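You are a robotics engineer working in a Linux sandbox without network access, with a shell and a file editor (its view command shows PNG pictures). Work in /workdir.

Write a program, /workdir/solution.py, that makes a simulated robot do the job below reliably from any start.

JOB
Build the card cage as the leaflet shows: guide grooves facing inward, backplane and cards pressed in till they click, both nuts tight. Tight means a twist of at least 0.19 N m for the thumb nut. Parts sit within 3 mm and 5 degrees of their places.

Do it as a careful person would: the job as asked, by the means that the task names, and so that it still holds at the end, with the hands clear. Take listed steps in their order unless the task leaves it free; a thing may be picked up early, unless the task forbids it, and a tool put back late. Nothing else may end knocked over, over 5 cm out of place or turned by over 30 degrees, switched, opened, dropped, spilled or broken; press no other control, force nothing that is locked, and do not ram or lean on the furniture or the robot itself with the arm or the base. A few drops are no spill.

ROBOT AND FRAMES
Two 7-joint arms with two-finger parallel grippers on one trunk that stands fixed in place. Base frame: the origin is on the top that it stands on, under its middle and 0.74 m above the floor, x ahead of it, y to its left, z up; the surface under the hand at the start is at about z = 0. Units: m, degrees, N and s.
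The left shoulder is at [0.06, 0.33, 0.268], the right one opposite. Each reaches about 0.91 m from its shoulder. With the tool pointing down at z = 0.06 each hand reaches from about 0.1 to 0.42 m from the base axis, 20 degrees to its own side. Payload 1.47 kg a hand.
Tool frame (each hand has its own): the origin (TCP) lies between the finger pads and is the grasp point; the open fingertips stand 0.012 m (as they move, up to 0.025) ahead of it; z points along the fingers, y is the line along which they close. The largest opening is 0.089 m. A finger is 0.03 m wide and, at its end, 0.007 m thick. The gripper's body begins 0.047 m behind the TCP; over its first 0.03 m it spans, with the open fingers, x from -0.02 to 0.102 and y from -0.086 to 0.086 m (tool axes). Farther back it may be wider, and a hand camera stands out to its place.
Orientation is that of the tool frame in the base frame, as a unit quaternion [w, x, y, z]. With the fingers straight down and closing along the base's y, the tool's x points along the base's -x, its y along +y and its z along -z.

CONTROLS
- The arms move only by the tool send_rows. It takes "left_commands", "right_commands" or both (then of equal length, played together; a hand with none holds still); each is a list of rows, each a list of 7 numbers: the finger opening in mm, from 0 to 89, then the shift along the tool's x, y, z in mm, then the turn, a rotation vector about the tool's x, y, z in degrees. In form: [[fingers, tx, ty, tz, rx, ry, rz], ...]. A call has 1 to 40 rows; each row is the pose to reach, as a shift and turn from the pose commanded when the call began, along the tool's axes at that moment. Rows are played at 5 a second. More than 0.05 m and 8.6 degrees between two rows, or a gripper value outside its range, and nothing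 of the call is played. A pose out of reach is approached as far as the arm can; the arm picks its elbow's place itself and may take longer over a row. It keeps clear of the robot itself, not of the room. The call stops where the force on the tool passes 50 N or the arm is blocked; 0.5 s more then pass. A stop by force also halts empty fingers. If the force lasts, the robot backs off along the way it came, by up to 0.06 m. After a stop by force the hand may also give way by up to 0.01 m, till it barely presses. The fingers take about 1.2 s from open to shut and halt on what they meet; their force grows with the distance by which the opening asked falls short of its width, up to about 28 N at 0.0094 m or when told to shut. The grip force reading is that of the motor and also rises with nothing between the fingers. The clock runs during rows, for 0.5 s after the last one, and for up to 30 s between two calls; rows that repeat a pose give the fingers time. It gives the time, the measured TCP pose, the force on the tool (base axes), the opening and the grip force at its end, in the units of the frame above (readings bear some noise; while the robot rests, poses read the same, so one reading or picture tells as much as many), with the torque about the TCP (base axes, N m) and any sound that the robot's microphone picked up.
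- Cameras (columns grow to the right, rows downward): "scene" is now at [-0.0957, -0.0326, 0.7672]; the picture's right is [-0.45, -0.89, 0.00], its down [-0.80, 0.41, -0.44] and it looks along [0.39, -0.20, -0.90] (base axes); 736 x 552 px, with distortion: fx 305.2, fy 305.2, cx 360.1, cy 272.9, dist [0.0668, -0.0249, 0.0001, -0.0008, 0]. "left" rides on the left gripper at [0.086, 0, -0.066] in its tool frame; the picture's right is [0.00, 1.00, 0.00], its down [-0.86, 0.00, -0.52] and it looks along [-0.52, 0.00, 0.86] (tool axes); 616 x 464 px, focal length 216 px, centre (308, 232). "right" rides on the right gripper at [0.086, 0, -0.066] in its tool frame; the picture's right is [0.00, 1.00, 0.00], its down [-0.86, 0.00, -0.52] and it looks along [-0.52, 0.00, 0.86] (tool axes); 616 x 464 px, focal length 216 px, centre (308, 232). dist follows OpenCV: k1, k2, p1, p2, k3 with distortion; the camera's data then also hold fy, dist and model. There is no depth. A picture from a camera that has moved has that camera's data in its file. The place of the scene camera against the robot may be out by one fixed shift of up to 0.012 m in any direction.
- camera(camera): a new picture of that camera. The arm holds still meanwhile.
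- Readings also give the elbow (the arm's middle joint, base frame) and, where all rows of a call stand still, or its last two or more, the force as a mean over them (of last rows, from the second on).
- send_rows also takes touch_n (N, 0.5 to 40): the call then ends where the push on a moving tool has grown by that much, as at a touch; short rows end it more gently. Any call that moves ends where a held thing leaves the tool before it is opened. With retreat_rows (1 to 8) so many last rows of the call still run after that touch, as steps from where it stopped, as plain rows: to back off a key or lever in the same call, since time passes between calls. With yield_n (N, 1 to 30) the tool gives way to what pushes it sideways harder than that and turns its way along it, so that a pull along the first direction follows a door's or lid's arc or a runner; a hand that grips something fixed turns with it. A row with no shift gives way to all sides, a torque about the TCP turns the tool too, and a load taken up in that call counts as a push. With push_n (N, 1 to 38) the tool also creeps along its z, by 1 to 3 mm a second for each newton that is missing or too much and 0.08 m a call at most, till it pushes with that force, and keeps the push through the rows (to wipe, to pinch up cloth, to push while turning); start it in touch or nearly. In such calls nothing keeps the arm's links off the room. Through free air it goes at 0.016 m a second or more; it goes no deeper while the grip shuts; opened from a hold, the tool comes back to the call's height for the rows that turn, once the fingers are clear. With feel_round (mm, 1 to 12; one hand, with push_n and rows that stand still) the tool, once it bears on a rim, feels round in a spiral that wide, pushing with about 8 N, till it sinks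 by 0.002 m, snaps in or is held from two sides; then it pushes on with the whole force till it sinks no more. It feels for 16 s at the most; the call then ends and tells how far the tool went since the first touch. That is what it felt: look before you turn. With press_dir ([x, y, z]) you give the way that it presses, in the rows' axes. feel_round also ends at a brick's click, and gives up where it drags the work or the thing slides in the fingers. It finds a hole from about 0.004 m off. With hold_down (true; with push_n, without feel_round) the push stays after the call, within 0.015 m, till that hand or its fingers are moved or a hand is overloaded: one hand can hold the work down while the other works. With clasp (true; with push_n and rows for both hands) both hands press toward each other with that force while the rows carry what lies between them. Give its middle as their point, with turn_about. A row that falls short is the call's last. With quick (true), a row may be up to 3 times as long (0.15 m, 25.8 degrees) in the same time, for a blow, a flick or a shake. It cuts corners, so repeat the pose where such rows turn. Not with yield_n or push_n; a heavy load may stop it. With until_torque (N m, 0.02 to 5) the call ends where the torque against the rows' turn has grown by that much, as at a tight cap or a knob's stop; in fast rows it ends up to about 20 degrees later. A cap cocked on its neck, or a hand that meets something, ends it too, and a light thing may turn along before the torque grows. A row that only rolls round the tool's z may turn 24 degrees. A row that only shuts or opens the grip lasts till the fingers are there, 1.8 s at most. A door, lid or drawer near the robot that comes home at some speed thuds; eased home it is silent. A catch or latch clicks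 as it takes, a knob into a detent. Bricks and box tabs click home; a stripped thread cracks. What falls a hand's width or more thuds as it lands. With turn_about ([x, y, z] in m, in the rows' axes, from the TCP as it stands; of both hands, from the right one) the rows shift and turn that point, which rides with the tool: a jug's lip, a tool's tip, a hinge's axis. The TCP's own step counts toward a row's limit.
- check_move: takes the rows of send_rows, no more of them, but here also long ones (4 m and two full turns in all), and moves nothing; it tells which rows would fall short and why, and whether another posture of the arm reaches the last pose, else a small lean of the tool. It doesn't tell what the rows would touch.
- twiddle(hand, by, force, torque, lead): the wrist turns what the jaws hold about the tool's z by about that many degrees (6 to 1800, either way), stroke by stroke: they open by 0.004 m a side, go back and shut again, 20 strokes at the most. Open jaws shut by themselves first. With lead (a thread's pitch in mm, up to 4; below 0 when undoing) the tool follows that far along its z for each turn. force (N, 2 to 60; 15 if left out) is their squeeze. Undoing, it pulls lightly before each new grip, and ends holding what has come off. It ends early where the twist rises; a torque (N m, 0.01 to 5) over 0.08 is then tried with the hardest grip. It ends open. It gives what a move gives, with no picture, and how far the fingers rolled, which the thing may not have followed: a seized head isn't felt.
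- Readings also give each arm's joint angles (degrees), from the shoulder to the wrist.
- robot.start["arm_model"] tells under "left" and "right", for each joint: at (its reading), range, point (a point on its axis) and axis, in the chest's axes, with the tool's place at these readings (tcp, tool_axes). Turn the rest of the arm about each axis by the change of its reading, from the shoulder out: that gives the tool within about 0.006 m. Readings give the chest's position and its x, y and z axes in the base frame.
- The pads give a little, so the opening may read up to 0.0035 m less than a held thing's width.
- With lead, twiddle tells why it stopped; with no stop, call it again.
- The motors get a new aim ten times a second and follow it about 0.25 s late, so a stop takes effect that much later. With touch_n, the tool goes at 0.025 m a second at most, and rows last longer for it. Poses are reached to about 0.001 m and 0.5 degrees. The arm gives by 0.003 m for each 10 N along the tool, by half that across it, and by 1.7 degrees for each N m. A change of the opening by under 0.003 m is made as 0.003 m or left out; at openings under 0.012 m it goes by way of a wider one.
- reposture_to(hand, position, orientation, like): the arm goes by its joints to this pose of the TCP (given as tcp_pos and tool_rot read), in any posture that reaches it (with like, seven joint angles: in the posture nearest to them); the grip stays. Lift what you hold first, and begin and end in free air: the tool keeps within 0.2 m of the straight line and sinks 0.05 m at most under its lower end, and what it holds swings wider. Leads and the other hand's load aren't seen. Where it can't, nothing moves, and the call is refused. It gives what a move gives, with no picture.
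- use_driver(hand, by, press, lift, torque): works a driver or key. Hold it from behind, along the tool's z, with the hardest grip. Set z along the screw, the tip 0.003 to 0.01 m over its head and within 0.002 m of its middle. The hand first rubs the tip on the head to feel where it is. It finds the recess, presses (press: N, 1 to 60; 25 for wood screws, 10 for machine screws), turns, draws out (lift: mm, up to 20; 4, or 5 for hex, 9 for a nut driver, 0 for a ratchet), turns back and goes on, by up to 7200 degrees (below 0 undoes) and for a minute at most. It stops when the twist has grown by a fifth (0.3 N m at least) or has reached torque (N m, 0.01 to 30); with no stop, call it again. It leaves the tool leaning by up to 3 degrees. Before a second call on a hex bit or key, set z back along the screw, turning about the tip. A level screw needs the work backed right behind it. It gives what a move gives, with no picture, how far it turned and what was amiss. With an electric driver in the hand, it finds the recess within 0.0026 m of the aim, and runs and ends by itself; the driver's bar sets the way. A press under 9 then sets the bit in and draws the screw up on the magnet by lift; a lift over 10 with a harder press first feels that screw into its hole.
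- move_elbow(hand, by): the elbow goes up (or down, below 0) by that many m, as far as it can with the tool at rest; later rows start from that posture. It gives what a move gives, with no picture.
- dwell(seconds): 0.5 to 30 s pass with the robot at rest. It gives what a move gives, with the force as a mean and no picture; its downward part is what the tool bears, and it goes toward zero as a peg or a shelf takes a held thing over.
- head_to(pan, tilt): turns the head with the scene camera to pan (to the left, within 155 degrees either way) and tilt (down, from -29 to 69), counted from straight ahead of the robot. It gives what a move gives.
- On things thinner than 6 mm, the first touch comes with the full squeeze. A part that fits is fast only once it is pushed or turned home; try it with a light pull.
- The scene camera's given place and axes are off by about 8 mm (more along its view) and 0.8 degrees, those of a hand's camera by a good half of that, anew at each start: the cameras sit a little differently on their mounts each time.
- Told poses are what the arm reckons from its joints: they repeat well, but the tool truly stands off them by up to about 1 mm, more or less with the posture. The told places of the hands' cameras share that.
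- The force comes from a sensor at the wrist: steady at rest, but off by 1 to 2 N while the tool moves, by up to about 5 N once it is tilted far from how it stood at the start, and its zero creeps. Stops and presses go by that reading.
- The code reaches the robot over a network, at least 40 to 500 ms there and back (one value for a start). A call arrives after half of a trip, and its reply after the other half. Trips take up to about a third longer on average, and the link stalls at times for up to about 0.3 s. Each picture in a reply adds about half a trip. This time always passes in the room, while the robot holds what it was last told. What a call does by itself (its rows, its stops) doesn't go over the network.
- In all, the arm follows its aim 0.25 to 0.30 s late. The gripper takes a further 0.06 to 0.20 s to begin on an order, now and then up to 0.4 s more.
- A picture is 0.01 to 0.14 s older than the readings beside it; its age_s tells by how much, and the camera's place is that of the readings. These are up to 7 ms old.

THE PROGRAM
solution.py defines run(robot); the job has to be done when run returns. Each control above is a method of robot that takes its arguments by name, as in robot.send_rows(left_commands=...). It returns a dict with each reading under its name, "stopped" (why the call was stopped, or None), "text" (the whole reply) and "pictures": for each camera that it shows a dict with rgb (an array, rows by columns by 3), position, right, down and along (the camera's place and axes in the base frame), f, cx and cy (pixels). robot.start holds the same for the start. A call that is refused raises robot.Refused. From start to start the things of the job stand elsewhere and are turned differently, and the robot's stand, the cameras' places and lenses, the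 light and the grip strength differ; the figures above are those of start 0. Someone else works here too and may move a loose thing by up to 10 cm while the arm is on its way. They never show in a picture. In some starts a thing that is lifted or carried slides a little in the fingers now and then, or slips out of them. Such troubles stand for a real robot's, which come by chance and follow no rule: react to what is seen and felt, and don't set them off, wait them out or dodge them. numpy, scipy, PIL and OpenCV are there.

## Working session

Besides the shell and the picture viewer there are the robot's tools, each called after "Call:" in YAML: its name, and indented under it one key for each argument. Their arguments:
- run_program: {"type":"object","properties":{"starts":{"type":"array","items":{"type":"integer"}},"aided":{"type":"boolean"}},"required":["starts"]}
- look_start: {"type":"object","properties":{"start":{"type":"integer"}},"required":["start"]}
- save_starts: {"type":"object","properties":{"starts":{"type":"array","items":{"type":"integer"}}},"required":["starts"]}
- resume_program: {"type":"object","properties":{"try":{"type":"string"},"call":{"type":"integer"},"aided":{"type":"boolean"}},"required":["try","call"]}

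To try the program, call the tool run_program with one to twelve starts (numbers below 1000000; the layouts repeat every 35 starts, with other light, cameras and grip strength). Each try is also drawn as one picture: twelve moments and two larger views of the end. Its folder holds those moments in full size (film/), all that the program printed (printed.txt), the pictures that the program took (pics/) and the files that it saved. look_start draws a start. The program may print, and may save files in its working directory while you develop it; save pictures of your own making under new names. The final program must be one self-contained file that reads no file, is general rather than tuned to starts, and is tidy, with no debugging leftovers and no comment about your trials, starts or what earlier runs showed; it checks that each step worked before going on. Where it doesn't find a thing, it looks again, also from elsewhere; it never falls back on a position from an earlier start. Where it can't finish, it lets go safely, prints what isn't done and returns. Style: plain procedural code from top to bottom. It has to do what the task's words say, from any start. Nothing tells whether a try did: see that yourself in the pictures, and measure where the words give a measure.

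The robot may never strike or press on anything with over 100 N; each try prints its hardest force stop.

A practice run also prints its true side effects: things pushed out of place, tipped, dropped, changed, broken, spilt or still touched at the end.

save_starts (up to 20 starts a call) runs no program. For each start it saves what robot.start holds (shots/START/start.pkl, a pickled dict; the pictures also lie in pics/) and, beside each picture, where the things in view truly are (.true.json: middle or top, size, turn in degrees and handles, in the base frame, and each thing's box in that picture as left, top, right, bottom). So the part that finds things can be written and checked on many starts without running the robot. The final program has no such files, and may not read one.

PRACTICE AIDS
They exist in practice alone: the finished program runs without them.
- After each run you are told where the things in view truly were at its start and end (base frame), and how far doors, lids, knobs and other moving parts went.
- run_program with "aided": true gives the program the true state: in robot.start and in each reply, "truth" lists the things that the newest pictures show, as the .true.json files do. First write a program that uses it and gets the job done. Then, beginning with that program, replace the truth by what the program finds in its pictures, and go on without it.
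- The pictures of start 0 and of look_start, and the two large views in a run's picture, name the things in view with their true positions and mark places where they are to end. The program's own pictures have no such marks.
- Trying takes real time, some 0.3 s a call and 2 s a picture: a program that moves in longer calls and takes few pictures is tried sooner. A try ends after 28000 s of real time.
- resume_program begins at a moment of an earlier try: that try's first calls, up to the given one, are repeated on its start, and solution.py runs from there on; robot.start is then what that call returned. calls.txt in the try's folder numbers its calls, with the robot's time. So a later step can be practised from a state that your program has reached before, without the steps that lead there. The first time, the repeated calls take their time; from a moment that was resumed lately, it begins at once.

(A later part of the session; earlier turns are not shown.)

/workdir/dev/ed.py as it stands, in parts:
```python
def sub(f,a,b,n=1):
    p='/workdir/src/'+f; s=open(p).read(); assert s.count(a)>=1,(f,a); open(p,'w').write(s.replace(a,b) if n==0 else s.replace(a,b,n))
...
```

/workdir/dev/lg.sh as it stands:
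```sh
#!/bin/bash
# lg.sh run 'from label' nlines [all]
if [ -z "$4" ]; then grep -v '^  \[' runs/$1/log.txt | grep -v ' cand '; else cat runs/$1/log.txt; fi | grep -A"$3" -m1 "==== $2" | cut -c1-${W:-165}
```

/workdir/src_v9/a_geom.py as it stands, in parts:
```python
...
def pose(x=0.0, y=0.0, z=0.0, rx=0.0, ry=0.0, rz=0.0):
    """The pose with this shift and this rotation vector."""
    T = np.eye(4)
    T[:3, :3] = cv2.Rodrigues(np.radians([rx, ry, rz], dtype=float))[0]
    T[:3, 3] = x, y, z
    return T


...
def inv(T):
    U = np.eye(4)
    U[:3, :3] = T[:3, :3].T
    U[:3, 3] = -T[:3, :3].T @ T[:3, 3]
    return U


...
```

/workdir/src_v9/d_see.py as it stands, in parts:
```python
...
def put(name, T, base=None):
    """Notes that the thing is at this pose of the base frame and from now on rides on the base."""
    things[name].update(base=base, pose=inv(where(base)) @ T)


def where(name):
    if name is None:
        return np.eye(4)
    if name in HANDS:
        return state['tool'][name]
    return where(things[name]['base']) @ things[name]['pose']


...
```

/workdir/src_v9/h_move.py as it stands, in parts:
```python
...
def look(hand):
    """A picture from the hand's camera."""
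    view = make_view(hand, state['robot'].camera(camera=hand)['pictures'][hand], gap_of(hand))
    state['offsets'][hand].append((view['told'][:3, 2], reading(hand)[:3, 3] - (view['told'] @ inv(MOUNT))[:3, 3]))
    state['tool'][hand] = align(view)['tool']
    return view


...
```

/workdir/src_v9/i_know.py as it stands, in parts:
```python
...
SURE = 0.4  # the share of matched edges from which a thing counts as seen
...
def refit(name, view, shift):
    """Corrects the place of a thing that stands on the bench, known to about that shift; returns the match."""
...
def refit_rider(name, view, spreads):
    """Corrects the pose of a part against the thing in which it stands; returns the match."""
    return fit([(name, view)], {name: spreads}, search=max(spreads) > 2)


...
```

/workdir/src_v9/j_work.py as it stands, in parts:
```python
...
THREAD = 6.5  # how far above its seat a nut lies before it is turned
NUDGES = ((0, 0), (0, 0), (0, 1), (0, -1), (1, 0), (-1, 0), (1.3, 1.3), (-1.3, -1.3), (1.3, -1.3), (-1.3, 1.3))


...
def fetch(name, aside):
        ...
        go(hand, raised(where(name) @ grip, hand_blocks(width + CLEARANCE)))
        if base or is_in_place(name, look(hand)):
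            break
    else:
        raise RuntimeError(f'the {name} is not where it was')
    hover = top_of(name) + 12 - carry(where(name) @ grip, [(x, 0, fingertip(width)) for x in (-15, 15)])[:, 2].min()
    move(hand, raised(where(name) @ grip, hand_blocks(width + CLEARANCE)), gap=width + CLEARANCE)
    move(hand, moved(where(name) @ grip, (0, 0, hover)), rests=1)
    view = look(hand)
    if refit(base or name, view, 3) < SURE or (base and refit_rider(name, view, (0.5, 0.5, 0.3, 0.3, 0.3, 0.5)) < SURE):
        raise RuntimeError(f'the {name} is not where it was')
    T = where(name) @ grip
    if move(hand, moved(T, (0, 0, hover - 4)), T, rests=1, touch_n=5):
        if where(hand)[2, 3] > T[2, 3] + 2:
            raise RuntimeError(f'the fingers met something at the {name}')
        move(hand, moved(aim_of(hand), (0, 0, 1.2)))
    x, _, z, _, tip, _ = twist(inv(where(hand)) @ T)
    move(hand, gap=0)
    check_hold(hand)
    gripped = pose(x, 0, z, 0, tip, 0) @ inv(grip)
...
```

```bash
cd /workdir && W=200 dev/lg.sh 037_start97 'bar at' 34; for r in runs/03[3-7]_*; do [ -f $r/log.txt ] && { echo -n "$r: "; grep -A12 '==== bar at' $r/log.txt | grep -E 'PLAN bar|refit bar' | head -3 | cut -c1-130 | sed 's/^/   /'; }; done 2>/dev/null | head -120
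```

```text
==== bar at call 276
PLAN bar left 43 [  -0.     -4.68   32.61 -110.4   110.4    29.58] (158.8, -37.5) (321.3, -13.6) 
   refit bar 0.94 [-0.09  0.92 -0.01  0.12 -0.18 -0.03] TRUE-EST [ 0.2 -1.1  0.6] yaw -0.4 tilt 0
   refit bar 0.96 [-0.05  2.39 -0.94 -0.    0.   -0.  ] TRUE-EST [ 0.2 -3.5  1.5] yaw -0.4 tilt 0
   refit cage 0.64 [-0.44 -0.01 -0.13 -0.   -0.    0.05] TRUE-EST [ 0.5  0.7 -0.5] yaw 0.2 tilt 0
   load TRUE-EST [ 0.5 -2.5  2.1] yaw 0.4 tilt 0
   refit cage 0.65 [-0.02 -0.13 -0.36  0.   -0.   -0.06] TRUE-EST [ 0.6  0.8 -0.2] yaw 0.2 tilt 0
   load TRUE-EST [ 0.1 -3.1  2.1] yaw -0.1 tilt 0
   let in bar (0.0, 0.0) [ 0.37 -0.12 23.52  0.11  0.12  0.22]
   refit cage 0.67 [ 0.12  0.37  0.02  0.    0.   -0.12] TRUE-EST [ 0.4  0.4 -0.2] yaw 0.4 tilt 0
   load TRUE-EST [ 0.  -3.1  1.7] yaw -0.5 tilt 0
   let in bar (0.0, 0.0) [-0.25  0.08 23.49 -0.07 -0.08 -0.13]
   refit cage 0.65 [-0.04 -0.12  0.07 -0.   -0.    0.  ] TRUE-EST [ 0.5  0.5 -0.3] yaw 0.4 tilt 0
   load TRUE-EST [ 0.2 -3.   1.8] yaw -0.5 tilt 0
   let in bar (0.0, 1.0) [ 0.03  0.43 22.92 -0.07 -0.08 -0.14]
   refit cage 0.62 [-0.03  0.01 -0.09  0.    0.   -0.02] TRUE-EST [ 0.5  0.5 -0.2] yaw 0.4 tilt 0
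   load TRUE-EST [-0.1 -3.4  1.6] yaw -0.5 tilt 0
   let in bar (0.0, -1.0) [-0.09 -0.09 23.41 -0.07 -0.08 -0.12]
   refit cage 0.65 [ 0.13 -0.01 -0.03 -0.    0.    0.04] TRUE-EST [ 0.4  0.5 -0.1] yaw 0.3 tilt 0
   load TRUE-EST [ 0.5 -2.3  2. ] yaw 0.2 tilt 0
   let in bar (1.0, 0.0) [ 0.56 -0.46 23.35  0.11  0.05 -0.04]
   refit cage 0.64 [-0.18 -0.06  0.1   0.   -0.   -0.02] TRUE-EST [ 0.6  0.6 -0.2] yaw 0.4 tilt 0
   load TRUE-EST [ 0.6 -2.7  1.8] yaw 0.2 tilt 0
   let in bar (-1.0, 0.0) [-0.35  0.11 23.15  0.11  0.05 -0.02]
   refit cage 0.64 [ 0.21 -0.13 -0.15 -0.   -0.    0.07] TRUE-EST [ 0.3  0.7 -0.1] yaw 0.3 tilt 0
   load TRUE-EST [ 0.2 -2.6  1.9] yaw 0.1 tilt 0
   let in bar (1.3, 1.3) [-0.44  0.82 13.1   0.02  0.23  0.2 ]
   refit cage 0.61 [-0.33  0.33  0.31 -0.   -0.   -0.03] TRUE-EST [ 0.7  0.4 -0.4] yaw 0.3 tilt 0
==== first nut at call 323
PLAN first nut left 4 [  -0.     -0.     27.85 -127.28  127.28    0.  ] (600.8, -67.9) (309.0, 5.4) 
   refit first nut 1.0 [ 0.96 -0.04 -0.95  0.   -0.   -0.  ] TRUE-EST [-0.1  0.2  0.1] yaw -57.9 tilt 0
   refit first nut 0.96 [ 0.1   0.32 -0.17  0.    0.   -0.01] TRUE-EST [-0.2 -0.1  0.3] yaw -57.9 tilt 0
   refit cage 0.63 [ 0.87 -0.48 -0.63 -0.    0.    0.12] TRUE-EST [-0.2  0.9  0.2] yaw 0.2 tilt 0
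   load TRUE-EST [-0.2 -0.3  0.5] yaw -57.8 tilt 0
   refit cage 0.67 [-0.11  0.11  0.08  0.    0.    0.03] TRUE-EST [-0.1  0.8  0.2] yaw 0.2 tilt 0
runs/033_start1:    PLAN bar left 10 [  -0.     -0.     28.45 -127.28  127.28    0.  ] (619.4, -68.3) (256.7, -11.6) 
      refit bar 0.98 [-0.5  -0.25  0.47 -0.03 -0.07 -0.07] TRUE-EST [-0.2  0.6  0.1] yaw -179.9 tilt 0
      refit bar 0.96 [-0.3  -0.03  0.01  0.    0.    0.01] TRUE-EST [0.1 0.6 0.1] yaw -180.0 tilt 0
runs/033_start12:    PLAN bar right 11 [  -0.     -0.     28.45 -127.28  127.28    0.  ] (553.4, -27.5) (318.5, 47.7) 
      refit bar 0.96 [-1.52  0.58  1.12 -0.04 -0.08 -0.26] TRUE-EST [0.2 0.8 0.2] yaw 180.0 tilt 0
runs/033_start23:    PLAN bar left 29 [  0.   -40.    28.45 127.28 127.28  -0.  ] (585.0, -74.5) (388.8, -45.8) 
      refit bar 0.99 [-0.08 -0.3  -0.24  0.06  0.16  0.04] TRUE-EST [1.  0.4 0.6] yaw -179.5 tilt 0
runs/033_start4:    PLAN bar left 29 [  -0.     40.     28.45 -127.28  127.28    0.  ] (482.8, -83.7) (331.6, -30.9) 
      refit bar 0.89 [-0.28  1.29 -0.19  0.07 -0.15 -0.34] TRUE-EST [ 0.5 -0.4  0.5] yaw -179.4 tilt 0
runs/033_start55:    PLAN bar right 28 [  0.   -40.    28.45 127.28 127.28  -0.  ] (474.6, 83.9) (454.2, 59.0) 
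      refit bar 0.69 [ 7.32 -3.41  1.58  0.04 -0.14 -0.01] TRUE-EST [-6.3  5.2  0.2] yaw 179.7 tilt 0
runs/034_start55:    PLAN bar right 13 [  -0.     -1.38   30.68 -122.05 -122.05  -10.68] (474.4, 83.9) (454.0, 59.2) 
      refit bar 0.88 [ 0.05  1.71  0.68 -0.03 -0.14  0.11] TRUE-EST [0.4 0.  0.2] yaw 179.7 tilt 0
      refit bar 0.97 [ 0.08  0.23 -0.99 -0.   -0.    0.05] TRUE-EST [ 0.3 -0.2  1.2] yaw 179.6 tilt 0
runs/034_start58:    PLAN bar left 29 [  -0.     40.     28.45 -127.28  127.28    0.  ] (585.1, -74.5) (387.5, -45.7) 
      refit bar 0.95 [-1.   -0.6  -1.02 -0.06 -0.12 -0.12] TRUE-EST [0.1 0.6 0.8] yaw 0.5 tilt 0
runs/034_start69:    PLAN bar right 7 [  0.     0.    28.45 127.28 127.28  -0.  ] (237.3, -64.9) (256.8, 53.5) 
      refit bar 0.97 [ 0.58 -2.12  1.76  0.09 -0.06  0.04] TRUE-EST [-0.4  0.2  0.4] yaw -0.5 tilt 0
      refit bar 0.98 [-0.09  0.03 -0.15  0.   -0.   -0.  ] TRUE-EST [-0.3  0.2  0.5] yaw -0.5 tilt 0
runs/034_start70:    PLAN bar right 6 [  0.     0.    28.45 127.28 127.28  -0.  ] (252.2, -83.3) (246.9, 31.4) 
      refit bar 0.95 [ 0.74  6.4  -0.65 -0.21  0.   -0.32] TRUE-EST [-0.4  0.2  0.7] yaw -0.1 tilt 0
      refit bar 0.9 [ 0.28 -0.05  0.    0.    0.    0.01] TRUE-EST [-0.6  0.2  0.7] yaw -0.1 tilt 0
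runs/034_start75:    PLAN bar left 18 [  0.     0.    28.45 127.28 127.28  -0.  ] (225.5, -79.4) (188.8, 0.8) 
      refit bar 0.78 [ 0.55  0.24 -0.7   0.04  0.11  0.03] TRUE-EST [ 0.1 -8.7  0.2] yaw -179.8 tilt 0
      refit bar 0.88 [ 0.06  0.17  0.18 -0.03 -0.   -0.07] TRUE-EST [0.1 0.7 1.1] yaw -179.7 tilt 0
runs/034_start76:    PLAN bar right 2 [  0.     0.    28.45 127.28 127.28  -0.  ] (503.1, -35.9) (341.3, 10.9) 
      refit bar 0.97 [-1.45 -0.22  0.8   0.1  -0.14  0.05] TRUE-EST [ 0.5 -0.3  0.5] yaw -0.4 tilt 0
      refit bar 0.95 [ 0.39 -0.11 -0.52  0.   -0.   -0.02] TRUE-EST [ 0.1 -0.2  1. ] yaw -0.4 tilt 0
runs/034_start77:    PLAN bar right 12 [  -0.     -0.     28.45 -127.28  127.28    0.  ] (427.0, 85.8) (593.5, 63.4) 
      refit bar 0.93 [-0.96  0.28  1.75  0.02  0.08  0.12] TRUE-EST [-0.1 -0.3  0.4] yaw 179.6 tilt 0
runs/034_start78:    PLAN bar right 2 [  -0.     -0.     28.45 -127.28  127.28    0.  ] (413.8, -42.7) (324.1, 16.0) 
      refit bar 0.98 [-0.01  0.75 -0.67 -0.12 -0.06  0.11] TRUE-EST [ 0.4 -0.2  0.5] yaw 179.6 tilt 0
      refit bar 0.98 [ 0.63  0.07  0.19  0.07 -0.   -0.06] TRUE-EST [-0.2 -0.3  0.9] yaw 179.6 tilt 0
runs/034_start79:    PLAN bar left 33 [  0.    41.38  30.68 122.05 122.05 -10.68] (368.0, -82.4) (392.9, -29.0) 
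      refit bar 0.94 [-2.44  0.06  1.17 -0.07  0.25 -0.05] TRUE-EST [0.2 0.3 0.5] yaw 179.4 tilt 0
      refit bar 0.93 [-0.24 -0.58 -0.1  -0.05  0.   -0.03] TRUE-EST [0.5 1.  1.1] yaw 179.5 tilt 0
runs/034_start80:    PLAN bar right 57 [  -0.     -4.68   32.61 -110.4   110.4    29.58] (161.8, -4.4) (522.1, 64.9) 
      refit bar 0.97 [-0.24  0.29 -0.34 -0.08 -0.14  0.13] TRUE-EST [-0.1  0.   0.5] yaw 0.0 tilt 0
runs/034_start81:    PLAN bar right 55 [  0.     4.68  32.61 110.4  110.4  -29.58] (135.8, -9.3) (298.2, 61.4) 
      refit bar 0.97 [-0.14  0.67  0.31 -0.13  0.06 -0.07] TRUE-EST [ 1.  -0.2  0.4] yaw -0.4 tilt 0
      refit bar 0.72 [-0.68 -1.68 -1.29  0.    0.   -0.26] TRUE-EST [1.6 1.5 1.7] yaw -0.1 tilt 0
runs/034_start82:    PLAN bar right 5 [  -0.     -0.     28.45 -127.28  127.28    0.  ] (553.2, -27.5) (318.5, 47.6) 
      refit bar 0.99 [-1.    0.67  0.59 -0.01 -0.1  -0.09] TRUE-EST [-0.1  0.7  0.2] yaw 179.9 tilt 0
      refit bar 0.98 [-0.01  0.26 -0.12  0.    0.   -0.  ] TRUE-EST [-0.1  0.5  0.3] yaw 179.9 tilt 0
runs/036_start83:    PLAN bar left 5 [  0.     0.    28.45 127.28 127.28  -0.  ] (519.9, -62.3) (242.3, -22.0) 
      refit bar 0.99 [ 0.3   0.18  0.09  0.07  0.   -0.1 ] TRUE-EST [ 0.4 -0.5  0.3] yaw -0.2 tilt 0
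      refit bar 0.92 [ 0.29 -0.1  -0.41 -0.    0.   -0.  ] TRUE-EST [ 0.1 -0.4  0.7] yaw -0.2 tilt 0
runs/036_start85:    PLAN bar left 54 [  -0.    -83.38   30.68 -122.05  122.05   10.68] (413.0, -91.3) (258.3, -48.9) 
      refit bar 0.91 [-0.38  8.62  0.92 -0.    0.13  0.13] TRUE-EST [-0.3 -0.6  0.1] yaw 0.0 tilt 0
      refit bar 0.94 [-0.03  0.69 -1.38  0.   -0.    0.05] TRUE-EST [-0.3 -1.3  1.5] yaw -0.0 tilt 0
runs/036_start87:    PLAN bar left 106 [  0.   -37.1   32.08 116.4  116.4  -20.53] (167.3, -107.5) (249.1, -24.3) 
      refit bar 0.94 [-0.83 -0.33  0.62 -0.07  0.09  0.13] TRUE-EST [-0.3 -0.9  0.4] yaw -179.8 tilt 0
runs/036_start91:    PLAN bar left 4 [  0.     0.    28.45 127.28 127.28  -0.  ] (566.7, -55.5) (273.6, -12.1) 
      refit bar 0.92 [-0.16 -0.2   0.82  0.03 -0.    0.12] TRUE-EST [-0.1  0.5  0.6] yaw -180.0 tilt 0
      refit bar 0.87 [ 0.03 -0.17 -0.68  0.   -0.    0.04] TRUE-EST [-0.2  0.7  1.2] yaw -180.0 tilt 0
runs/037_start100:    PLAN bar right 3 [  -0.     -0.     28.45 -127.28  127.28    0.  ] (362.2, -32.8) (421.7, 8.6) 
      refit bar 0.97 [-0.7  -0.31 -0.35 -0.17 -0.05  0.07] TRUE-EST [-0.3 -0.3  0.3] yaw 179.8 tilt 0
      refit bar 0.99 [-0.24 -0.05 -0.13  0.   -0.   -0.03] TRUE-EST [-0.1 -0.3  0.4] yaw 179.9 tilt 0
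runs/037_start101:    PLAN bar right 14 [  -0.     -0.     28.45 -127.28  127.28    0.  ] (669.6, -24.7) (299.6, -15.6) 
      refit bar 0.97 [-0.08  0.36 -0.98 -0.07 -0.08 -0.01] TRUE-EST [-0.3 -0.2  0.6] yaw -0.2 tilt 0
      refit bar 0.97 [ 0.26  0.    0.78  0.04 -0.    0.01] TRUE-EST [-0.5 -0.3  0.4] yaw -0.2 tilt 0
runs/037_start102:    PLAN bar left 5 [  -0.     -0.     28.45 -127.28  127.28    0.  ] (514.2, -76.0) (281.7, -29.0) 
      refit bar 0.99 [-0.21  0.32  0.06  0.03  0.13  0.05] TRUE-EST [ 0.3 -0.3  0.1] yaw 0.5 tilt 0
      refit bar 0.96 [ 0.13 -0.24 -0.11  0.   -0.   -0.07] TRUE-EST [ 0.2 -0.   0.2] yaw 0.6 tilt 0
runs/037_start103:    PLAN bar left 32 [  0.     4.68  32.61 110.4  110.4  -29.58] (542.7, -77.4) (301.9, -28.4) 
      refit bar 0.96 [-0.21 -0.14 -0.46 -0.06  0.12 -0.16] TRUE-EST [-0.2 -0.5  0.5] yaw -179.6 tilt 0
      refit bar 0.96 [ 0.17 -2.76 -1.04 -0.    0.   -0.03] TRUE-EST [-0.4  2.3  1.5] yaw -179.5 tilt 0
runs/037_start104:    PLAN bar right 7 [  -0.     -0.     28.45 -127.28  127.28    0.  ] (237.4, -65.0) (255.0, 53.5) 
      refit bar 0.98 [-0.35  2.08  0.56 -0.08  0.05  0.1 ] TRUE-EST [0.5 0.3 0.5] yaw 179.5 tilt 0
      refit bar 0.96 [ 0.11  0.65 -0.44  0.    0.   -0.03] TRUE-EST [ 0.4 -0.4  1. ] yaw 179.5 tilt 0
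runs/037_start120:    PLAN bar left 54 [  -0.    -83.38   30.68 -122.05  122.05   10.68] (412.2, -91.2) (258.1, -49.0) 
      refit bar 0.79 [-1.61  6.31  1.94 -0.06  0.1   0.26] TRUE-EST [ 0.2  2.5 -0.3] yaw 0.2 tilt 0
      refit bar 0.94 [-0.2   0.66 -0.43 -0.05  0.    0.12] TRUE-EST [ 0.4 -1.2  0.4] yaw 0.1 tilt 0
runs/037_start122:    PLAN bar right 57 [  0.   -80.62  30.68 122.05 122.05 -10.68] (499.5, 95.4) (602.3, 68.0) 
      refit bar 0.99 [-0.22  5.61  1.65 -0.01 -0.12 -0.  ] TRUE-EST [ 0.4 -0.   0.2] yaw 0.3 tilt 0
      refit bar 0.98 [ 0.03 -0.79 -0.78 -0.    0.    0.02] TRUE-EST [0.4 0.8 1. ] yaw 0.3 tilt 0
runs/037_start95:    PLAN bar right 15 [  0.     1.38  30.68 122.05 122.05 -10.68] (289.9, 70.8) (485.9, 52.5) 
      refit bar 0.96 [ 0.16 -0.89 -0.17 -0.2   0.07 -0.  ] TRUE-EST [0.9 0.1 0.6] yaw 0.1 tilt 0
      refit bar 0.9 [-0.1  -0.19 -0.29  0.   -0.   -0.02] TRUE-EST [1.  0.3 0.9] yaw 0.1 tilt 0
runs/037_start96:    PLAN bar right 2 [  -0.     -0.     28.45 -127.28  127.28    0.  ] (293.5, -33.9) (252.6, 32.1) 
      refit bar 0.98 [ 0.96  1.07  0.73 -0.12 -0.05  0.18] TRUE-EST [ 0.4 -0.3  0.7] yaw -0.5 tilt 0
      refit bar 0.98 [-0.01  0.24 -0.3   0.    0.   -0.03] TRUE-EST [ 0.4 -0.5  1. ] yaw -0.5 tilt 0
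runs/037_start97:    PLAN bar left 43 [  -0.     -4.68   32.61 -110.4   110.4    29.58] (158.8, -37.5) (321.3, -13.6) 
      refit bar 0.94 [-0.09  0.92 -0.01  0.12 -0.18 -0.03] TRUE-EST [ 0.2 -1.1  0.6] yaw -0.4 tilt 0
runs/037_start98:    PLAN bar left 5 [  0.     0.    28.45 127.28 127.28  -0.  ] (561.7, -68.9) (275.4, -30.9) 
      refit bar 0.96 [ 1.46 -1.48  0.22 -0.07  0.1  -0.05] TRUE-EST [ 0.3 -0.4  0.7] yaw -179.5 tilt 0
      refit bar 0.96 [ 0.04 -0.41 -0.18 -0.   -0.    0.03] TRUE-EST [ 0.3 -0.   0.9] yaw -179.6 tilt 0
runs/037_start99:    PLAN bar right 95 [  0.    82.    28.45 127.28 127.28  -0.  ] (305.9, 82.5) (628.8, 64.0) 
      refit bar 0.96 [ 0.13 -0.12  0.57 -0.07  0.15 -0.03] TRUE-EST [0.5 0.5 0.2] yaw 179.8 tilt 0
```

```bash
cd /workdir && cat src/d_see.py
```

```text
# ---------------------------------------------------------------- what is known of the room
# Each thing has a shape and a pose; the pose counts from what it rides on: the bench (None), a thing or a hand.

state = {}
things = {}


def put(name, T, base=None):
    """Notes that the thing is at this pose of the base frame and from now on rides on the base."""
    things[name].update(base=base, pose=inv(where(base)) @ T)


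def where(name):
    if name is None:
        return np.eye(4)
    if name in HANDS:
        return state['tool'][name]
    return where(things[name]['base']) @ things[name]['pose']


def family(name):
    """The thing and all that rides on it."""
    return [name] + [member for other in things if things[other]['base'] == name for member in family(other)]


def blocks(T, boxes):
    """Boxes given in a frame, as the poses of their middles and their half sizes."""
    frames = np.repeat(T[None], len(boxes), 0)
    frames[:, :3, 3] = carry(T, boxes.mean(1))
    return frames, (boxes[:, 1] - boxes[:, 0]) / 2


def joined(parts):
    parts = list(parts) + [(np.zeros((0, 4, 4)), np.zeros((0, 3)))]
    return np.concatenate([part[0] for part in parts]), np.concatenate([part[1] for part in parts])


def solids(names):
    return joined(blocks(where(name), things[name]['shape']['boxes']) for name in names)


def overlap(ours, theirs, margin):
    """Whether any of our blocks comes nearer than the margin to any of theirs (by separating axes)."""
    (A, a), (B, b) = ours, theirs
    span = B[None, :, :3, 3] - A[:, None, :3, 3]
    extent = np.einsum('nij,nj->ni', abs(A[:, :3, :3]), a)[:, None] + np.einsum('nij,nj->ni', abs(B[:, :3, :3]), b)
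    i, j = np.nonzero((abs(span) < extent + margin).all(2))
    U, V = A[i, :3, :3].transpose(0, 2, 1), B[j, :3, :3].transpose(0, 2, 1)
    axes = np.concatenate([U, V, unit(np.cross(U[:, :, None], V[:, None] + 1e-6)).reshape(-1, 9, 3)], 1)
    gaps = abs(np.einsum('nki,ni->nk', axes, span[i, j]))
    for W, half in ((U, a[i]), (V, b[j])):
        gaps -= np.einsum('nkm,nm->nk', abs(np.einsum('nki,nmi->nkm', axes, W)), half)
    return bool((gaps.max(1) < margin).any())


# ---------------------------------------------------------------- pictures

MOUNT = pose(86.45, 0, -66.1, ry=-31.147) @ pose(rz=90)


def slopes_of(rgb):
    smooth = cv2.GaussianBlur(rgb.astype(np.float32), (0, 0), 0.6)
    return [cv2.Scharr(smooth, -1, dx, 1 - dx, scale=1 / 32) for dx in (1, 0)]


def make_view(hand, picture, gap):
    camera = np.eye(4)
    camera[:3, :3] = Rotation.from_matrix(np.array([picture[k] for k in ('right', 'down', 'along')]).T).as_matrix()
    camera[:3, 3] = np.array(picture['position']) * 1000
    return {'hand': hand, 'told': camera, 'gap': gap, 'rgb': picture['rgb'], 'slopes': slopes_of(picture['rgb']),
            'f': picture['f'], 'centre': np.array([picture['cx'], picture['cy']]) - 0.5}


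def eye(view):
    """The camera's true pose, from how it was found to sit on the tool."""
    return view['tool'] @ state['mount'][view['hand']]


def project(view, X):
    return X[..., :2] / np.maximum(X[..., 2:], 1.0) * view['f'] + view['centre']


def in_picture(view, pixels, margin):
    return (pixels > margin).all(-1) & (pixels < np.array(view['rgb'].shape[1::-1]) - 1 - margin).all(-1)


def hidden(origin, points, frames, halves):
    """Which sight lines from the origin to the points pass through one of the blocks."""
    start = np.einsum('bi,bij->bj', origin - frames[:, :3, 3], frames[:, :3, :3]).astype(np.float32)
    near, far = 0.0, 1.0
    for k in range(3):
        ray = ((points - origin) @ frames[:, :3, k].T).astype(np.float32) + 1e-6
        a, b = (-halves[:, k] - start[:, k]).astype(np.float32) / ray, (halves[:, k] - start[:, k]).astype(np.float32) / ray
        near, far = np.maximum(near, np.minimum(a, b)), np.minimum(far, np.maximum(a, b))
    return (near < far).any(1)


def visible_edges(name, view):
    """The edge samples of a thing and its riders that the view should show, in the thing's frame."""
    members, T, origin = family(name), where(name), eye(view)[:3, 3]
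    rows = []
    for member in members:
        U, edges = where(member), things[member]['shape']['edges']
        rows.append(np.c_[carry(U, edges[:, :3]), edges[:, 3:6] @ U[:3, :3].T, edges[:, 6:9] @ U[:3, :3].T, edges[:, 9:]])
    point, along, normal, shade, radius = np.split(np.concatenate(rows), [3, 6, 9, 10], axis=1)
    sight = unit(origin - point)
    point = point + np.nan_to_num(radius) * unit(np.cross(along, sight))
    seen = ((normal * sight).sum(1) > 0.1) | ~normal.any(1)
    seen &= ~np.isnan(radius[:, 0]) | ((np.cross(along, normal) * sight).sum(1) < 0.1)
    seen &= (abs((along * sight).sum(1)) < 0.97) & in_picture(view, project(view, carry(inv(eye(view)), point)), 4)
    seen = np.flatnonzero(seen & ((point - origin) @ eye(view)[:3, 2] > 25))
    own, others = solids(members), solids(other for other in things if other not in members)
    screens = [(own[0], own[1] - 0.2)]
    if name != 'fingers':
        screens += [(others[0], others[1] + 1.0), blocks(view['tool'], gripper_boxes(view['gap'])[1:])]
    seen = seen[~hidden(origin, point[seen] + 1.5 * sight[seen], *joined(screens))]
    return carry(inv(T), point[seen]), along[seen] @ T[:3, :3], shade[seen, 0]


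def trace(view, T, samples, reach):
    """Looks across each sample for edges in the picture.

    Returns their weights and offsets (pixels), and how the offsets change with the thing's and the camera's pose.
    """
    point, along, shade = samples
    U = inv(eye(view)) @ T
    X = carry(U, point)
    pixel = project(view, X)
    tangent = unit(project(view, X + along @ U[:3, :3].T) - pixel)
    across = np.c_[tangent[:, 1], -tangent[:, 0]]
    steps = np.arange(-2 * reach - 1, 2 * reach + 2) / 2
    at = (pixel[:, None] + steps[:, None] * across[:, None]).astype(np.float32)
    gx, gy = (cv2.remap(slope, at, None, cv2.INTER_CUBIC) for slope in view['slopes'])
    rise = gx * across[:, None, :1] + gy * across[:, None, 1:]
    strength = np.sqrt((rise ** 2).mean(2))
    a, b, c = strength[:, :-2], strength[:, 1:-1], strength[:, 2:]
    lighter = np.where(shade[:, None] > 0, rise[..., 0], rise.sum(2))
    square = ((rise ** 2).sum(2) > 0.8 * (gx ** 2 + gy ** 2).sum(2)) & (lighter * shade[:, None] >= 0)
    weight = np.where((b >= a) & (b > c) & (b > 2) & square[:, 1:-1], b / (b + 5), 0)
    offset = steps[1:-1] + 0.25 * (a - c) / np.minimum(a - 2 * b + c, -1e-3)
    g = np.c_[across * view['f'], -(across * (pixel - view['centre'])).sum(1)] / X[:, 2:]
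    h = g @ U[:3, :3]
    return weight, offset, np.c_[h, np.radians(np.cross(point, h))], -np.c_[g, np.radians(np.cross(X, g))]


def fit(pairs, spreads, mount_spread=(0,) * 6, search=True):
    """Moves things, and the camera on its mount, till their edges lie on those in the pictures.

    pairs lists (thing, view); spreads gives for each thing how unsure its six freedoms are, in its own axes.
    Returns the share of the edge samples that were matched.
    """
    names, hand = list(spreads), pairs[0][1]['hand']
    spread = np.r_[np.ravel([spreads[name] for name in names]), mount_spread] + 1e-4
    total, chance = np.zeros(len(spread)), np.random.default_rng(0)
    for stage, width in enumerate((1.0, 0.35) * search + (0, 0, 0, 0)):
        if stage in (0, 2):
            samples = [visible_edges(name, view) for name, view in pairs]
        weights, offsets, slopes, reach = [], [], [], 24 if width else 4
        for (name, view), some in zip(pairs, samples):
            if len(some[0]):
                weight, offset, by_thing, by_mount = trace(view, where(name), some, reach)
                slope = np.zeros((len(weight), len(spread)))
                slope[:, 6 * names.index(name):][:, :6], slope[:, -6:] = by_thing, by_mount
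                weights.append(weight), offsets.append(offset), slopes.append(slope)
        if sum(map(len, weights)) < 12:
            return 0.0
        weight, offset, slope = np.concatenate(weights), np.concatenate(offsets), np.concatenate(slopes)
        if width:
            step = best_shift(weight, slope, spread * width, chance)
        else:
            scale = (1.5, 1.0, 0.7, 0.6)[stage - 2 * search]
            weight = weight / (1 + (offset / scale) ** 2) ** 2
            nearest = np.arange(len(weight)), weight.argmax(1)
            weight, offset = weight[nearest], offset[nearest]
            normal = slope.T @ (slope * weight[:, None]) + np.diag(spread ** -2)
            step = np.linalg.solve(normal, slope.T @ (weight * offset) - total / spread ** 2)
        total += step
        for k, name in enumerate(names):
            things[name]['pose'] = things[name]['pose'] @ pose(*step[6 * k:6 * k + 6])
        state['mount'][hand] = state['mount'][hand] @ pose(*step[-6:])
    return float(np.mean((weight > 0) & (abs(offset - slope @ step) < 0.9)))


def best_shift(weight, slope, spread, chance):
    """Of many random changes of pose, the one that lays most samples on edges."""
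    some = chance.permutation(len(weight))[:600]
    weight, slope = weight[some], slope[some]
    shifts = chance.normal(size=(3000, len(spread))) * spread * chance.uniform(0.3, 1.3, (3000, 1))
    blur = 1.2 + 0.3 * np.sqrt((slope ** 2 @ spread ** 2).mean())
    cells = np.arange(weight.shape[1])
    merit = np.minimum(weight @ np.exp(-0.5 * ((cells[:, None] - cells) / blur) ** 2), 0.8)
    cell = np.clip(np.rint(2 * shifts @ slope.T).astype(int) + len(cells) // 2, 0, len(cells) - 1)
    return shifts[merit[np.arange(len(some)), cell].sum(1).argmax()]
```

```bash
cd /workdir && cat > /tmp/e1.py <<'EOF'
import sys; sys.path.insert(0,'dev')
from ed import *
sub('j_work.py', """NUDGES = ((0, 0), (0, 0), (0, 1), (0, -1), (1, 0), (-1, 0), (1.3, 1.3), (-1.3, -1.3), (1.3, -1.3), (-1.3, 1.3))
""", """NUDGES = ((0, 0), (0, 0), (0, 1), (0, -1), (1, 0), (-1, 0), (1.3, 1.3), (-1.3, -1.3), (1.3, -1.3), (-1.3, 1.3),
          (0, 2.6), (0, -2.6))
""")
sub('j_work.py', """    view = look(hand)
    if refit(base or name, view, 3) < SURE or (base and refit_rider(name, view, (0.5, 0.5, 0.3, 0.3, 0.3, 0.5)) < SURE):
        raise RuntimeError(f'the {name} is not where it was')
""", """    view, before = look(hand), where(name)
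    if refit(base or name, view, 3) < SURE or (base and refit_rider(name, view, (0.5, 0.5, 0.3, 0.3, 0.3, 0.5)) < SURE):
        raise RuntimeError(f'the {name} is not where it was')
    if name == 'bar':  # its ends hardly show from so near, so its lengthwise place stays as it was seen from above
        put(name, where(name) @ pose(y=(inv(where(name)) @ before)[1, 3]), base)
""")
EOF
python3 /tmp/e1.py && grep -n "def pose" -A8 src/a_geom.py && cat src/e_find.py && cat build.py
```

```text
16:def pose(x=0.0, y=0.0, z=0.0, rx=0.0, ry=0.0, rz=0.0):
17-    """The pose with this shift and this rotation vector."""
18-    T = np.eye(4)
19-    T[:3, :3] = cv2.Rodrigues(np.radians([rx, ry, rz], dtype=float))[0]
20-    T[:3, 3] = x, y, z
21-    return T
22-
23-
24-def twist(T):


# ---------------------------------------------------------------- finding things by their colours
# Ranges of brightness, warmth and greenness, as logarithms against the colour of the mat.

PAINT = {'mat': ((-0.6, -0.14, -0.08), (0.35, 0.15, 0.08)), 'black': ((-4, -0.1, -0.2), (-0.55, 0.8, 0.12)),
         'steel': ((-0.7, 0.18, -0.1), (0.7, 0.52, 0.06)), 'white': ((-0.1, 0.3, -0.1), (1.2, 0.8, 0.1)),
         'red': ((-1.0, 0.9, -1.5), (0.5, 4, -0.2)), 'green': ((-0.9, -0.3, 0.25), (0.4, 0.6, 1.5)),
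         'blue': ((-0.8, -2.5, -0.4), (0.5, -0.25, 0.1)), 'yellow': ((-0.7, 0.85, 0.08), (0.7, 4, 1.2))}
CELL = 4.0
MAP_CORNER, MAP_SIZE = np.array([-200, -1000]), (290, 500)
CORNERS = np.array([(x, y, z) for x in (-1, 1) for y in (-1, 1) for z in (-1, 1)], float)


def painted(view, colour):
    """Where the picture has that colour, as ones and zeros."""
    if colour.startswith('not '):
        return 1 - painted(view, colour[4:])
    if 'tones' not in view:
        rgb = cv2.GaussianBlur(view['rgb'].astype(np.float32), (0, 0), 0.7) + 6
        upper = rgb[:260:4, ::4].reshape(-1, 3)
        blueness = upper[:, 2] / upper[:, 0]
        low, high = np.percentile(blueness, [78, 95])
        r, g, b = cv2.split(np.log(rgb / np.median(upper[(blueness >= low) & (blueness <= high)], 0)))
        view['tones'] = cv2.merge([(r + g + b) / 3, r - b, g - (r + b) / 2])
    ranges = [PAINT[c] for c in (COLOURS if colour == 'vivid' else [colour])]
    return np.max([cv2.inRange(view['tones'], np.array(low), np.array(high)) for low, high in ranges], 0) / np.float32(255)


def outlook(view, screens):
    """How well each pixel shows the bench: best straight down, not at all behind the gripper or the screens."""
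    E = eye(view)
    rows, columns = np.indices(view['rgb'].shape[:2], np.float32)
    x, y = (columns - view['centre'][0]) / view['f'], (rows - view['centre'][1]) / view['f']
    steep = -(E[2, 0] * x + E[2, 1] * y + E[2, 2]) / np.sqrt(1 + x * x + y * y)
    weight = (np.maximum(steep, 0) ** 2 * (400 / E[2, 3]) ** 2).astype(np.float32)
    for frame, half in zip(*joined([screens, blocks(view['tool'], gripper_boxes(view['gap'])[1:])])):
        X = carry(inv(E) @ frame, CORNERS * half)
        cuts = [a + (b - a) * (10 - a[2]) / (b[2] - a[2]) for a in X[X[:, 2] < 10] for b in X[X[:, 2] > 10]]
        if (X[:, 2] > 10).any():
            pixels = project(view, np.array([*X[X[:, 2] > 10], *cuts]))
            cv2.fillConvexPoly(weight, cv2.convexHull(np.rint(pixels).astype(np.int32)), 0)
    return weight


def colour_maps(views, wanted, corner, size, screens):
    """Plans of the bench, one for each (colour, height): the share of the views that show the colour there."""
    shown, seen = np.full((2, len(wanted), size[1], size[0]), 0.03, np.float32)
    shown *= 0.2
    for view in views:
        weight, U = outlook(view, screens), inv(eye(view))
        K = np.array([[view['f'], 0, view['centre'][0]], [0, view['f'], view['centre'][1]], [0, 0, 1]])
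        for k, (colour, z) in enumerate(wanted):
            H = K @ U[:3] @ np.array([[CELL, 0, corner[0]], [0, CELL, corner[1]], [0, 0, z], [0, 0, 1]])
            for total, picture in ((shown[k], weight * painted(view, colour)), (seen[k], weight)):
                total += cv2.warpPerspective(picture, H, tuple(size), flags=cv2.INTER_LINEAR | cv2.WARP_INVERSE_MAP)
    return shown / seen


def likely_places(name, views, middle, reach, ignored=()):
    """The free poses on the bench, within reach (x, y) of the middle, at which the thing's colours fit best."""
    groups = things[name]['shape']['colours']
    frames, halves = solids(other for other in things if other not in (*family(name), *ignored))
    border = int(max(np.linalg.norm(points, axis=1).max() for _, _, points in groups) / CELL) + 2
    half = np.ceil(np.array(reach) / CELL).astype(int)
    corner = np.array(middle) - (half + border) * CELL
    maps = colour_maps(views, [group[:2] for group in groups], corner, 2 * (half + border) + 1, (frames, halves + 4))
    yaws = np.arange(0, things[name]['symmetry'], 5.0)
    score = np.ones((len(yaws), 2 * half[1] + 1, 2 * half[0] + 1), np.float32)
    for chart, (_, _, points) in zip(maps, groups):
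        for layer, yaw in zip(score, yaws):
            cells = np.rint(points @ pose(rz=yaw)[:2, :2].T / CELL).astype(int) + border
            layer *= sum(chart[j:j + layer.shape[0], i:i + layer.shape[1]] for i, j in cells) / len(cells)
    places = []
    for _ in range(8):
        k, j, i = np.unravel_index(score.argmax(), score.shape)
        match, T = score[k, j, i] ** (1 / len(groups)), pose(*corner + CELL * (np.array([i, j]) + border), rz=yaws[k])
        core = things[name]['shape']['boxes'][:1] + [(7, 7, 0), (-7, -7, 0)]
        if match > 0.55 and not overlap(blocks(T, core), (frames, halves), -1) and (name != 'spot' or is_open(T)):
            places.append((match, T))
        score[abs(wrap(yaws - yaws[k])) < 30, max(j - 7, 0):j + 8, max(i - 7, 0):i + 8] = 0
    return [place for place in places[:5] if place[0] > 0.85 * places[0][0]]


def clearest(name, views, count):
    """The views that show most of the thing, all from one hand."""
    def worth(view):
        return len(visible_edges(name, view)[0]) / np.linalg.norm(where(name)[:3, 3] - eye(view)[:3, 3]) ** 2
    views = sorted(views, key=worth, reverse=True)
    return [view for view in views if view['hand'] == views[0]['hand']][:count]


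def find(name, views, middle=(300, 0), reach=(560, 920), least=0.5):
    """Searches the views for the thing and leaves it at the best place; tells whether it is really there."""
    before, results = things[name]['pose'], [(0.0, 0.0, None)]
    for colour_match, T in likely_places(name, views, middle, reach):
        put(name, T)
        pairs = [(name, view) for view in clearest(name, views, 3)]
        fit(pairs, {name: (6, 6, 0, 0, 0, 2.5)})
        results.append((colour_match, fit(pairs, {name: (2, 2, 1.5, 0.3, 0.3, 1)}), where(name)))
        _log('   cand', name, twist(where(name))[[0, 1, 5]], round(colour_match, 2), round(results[-1][1], 2))
    _, edge_match, T = max(results, key=lambda result: result[0] + result[1])
    things[name]['pose'] = T if edge_match > least else before
    return edge_match > least
"""build.py final | dev [run_folder call]"""
import sys,glob,re,py_compile
text=''.join(open(f).read() for f in sorted(glob.glob('/workdir/src/[a-z]_*.py')))
if sys.argv[1]=='final':
    text=''.join(l for l in text.splitlines(True) if not re.match(r'\s*_(log|snap|skip)\(',l))
else:
    text+=f"\n_RESUME = {(sys.argv[2], int(sys.argv[3])) if len(sys.argv)>2 else None}\n"+open('/workdir/dev/tap.py').read()
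open('/workdir/solution.py','w').write(text); py_compile.compile('/workdir/solution.py',doraise=True)
```

```bash
cd /workdir && python3 build.py dev && echo built
```

```text
built
```

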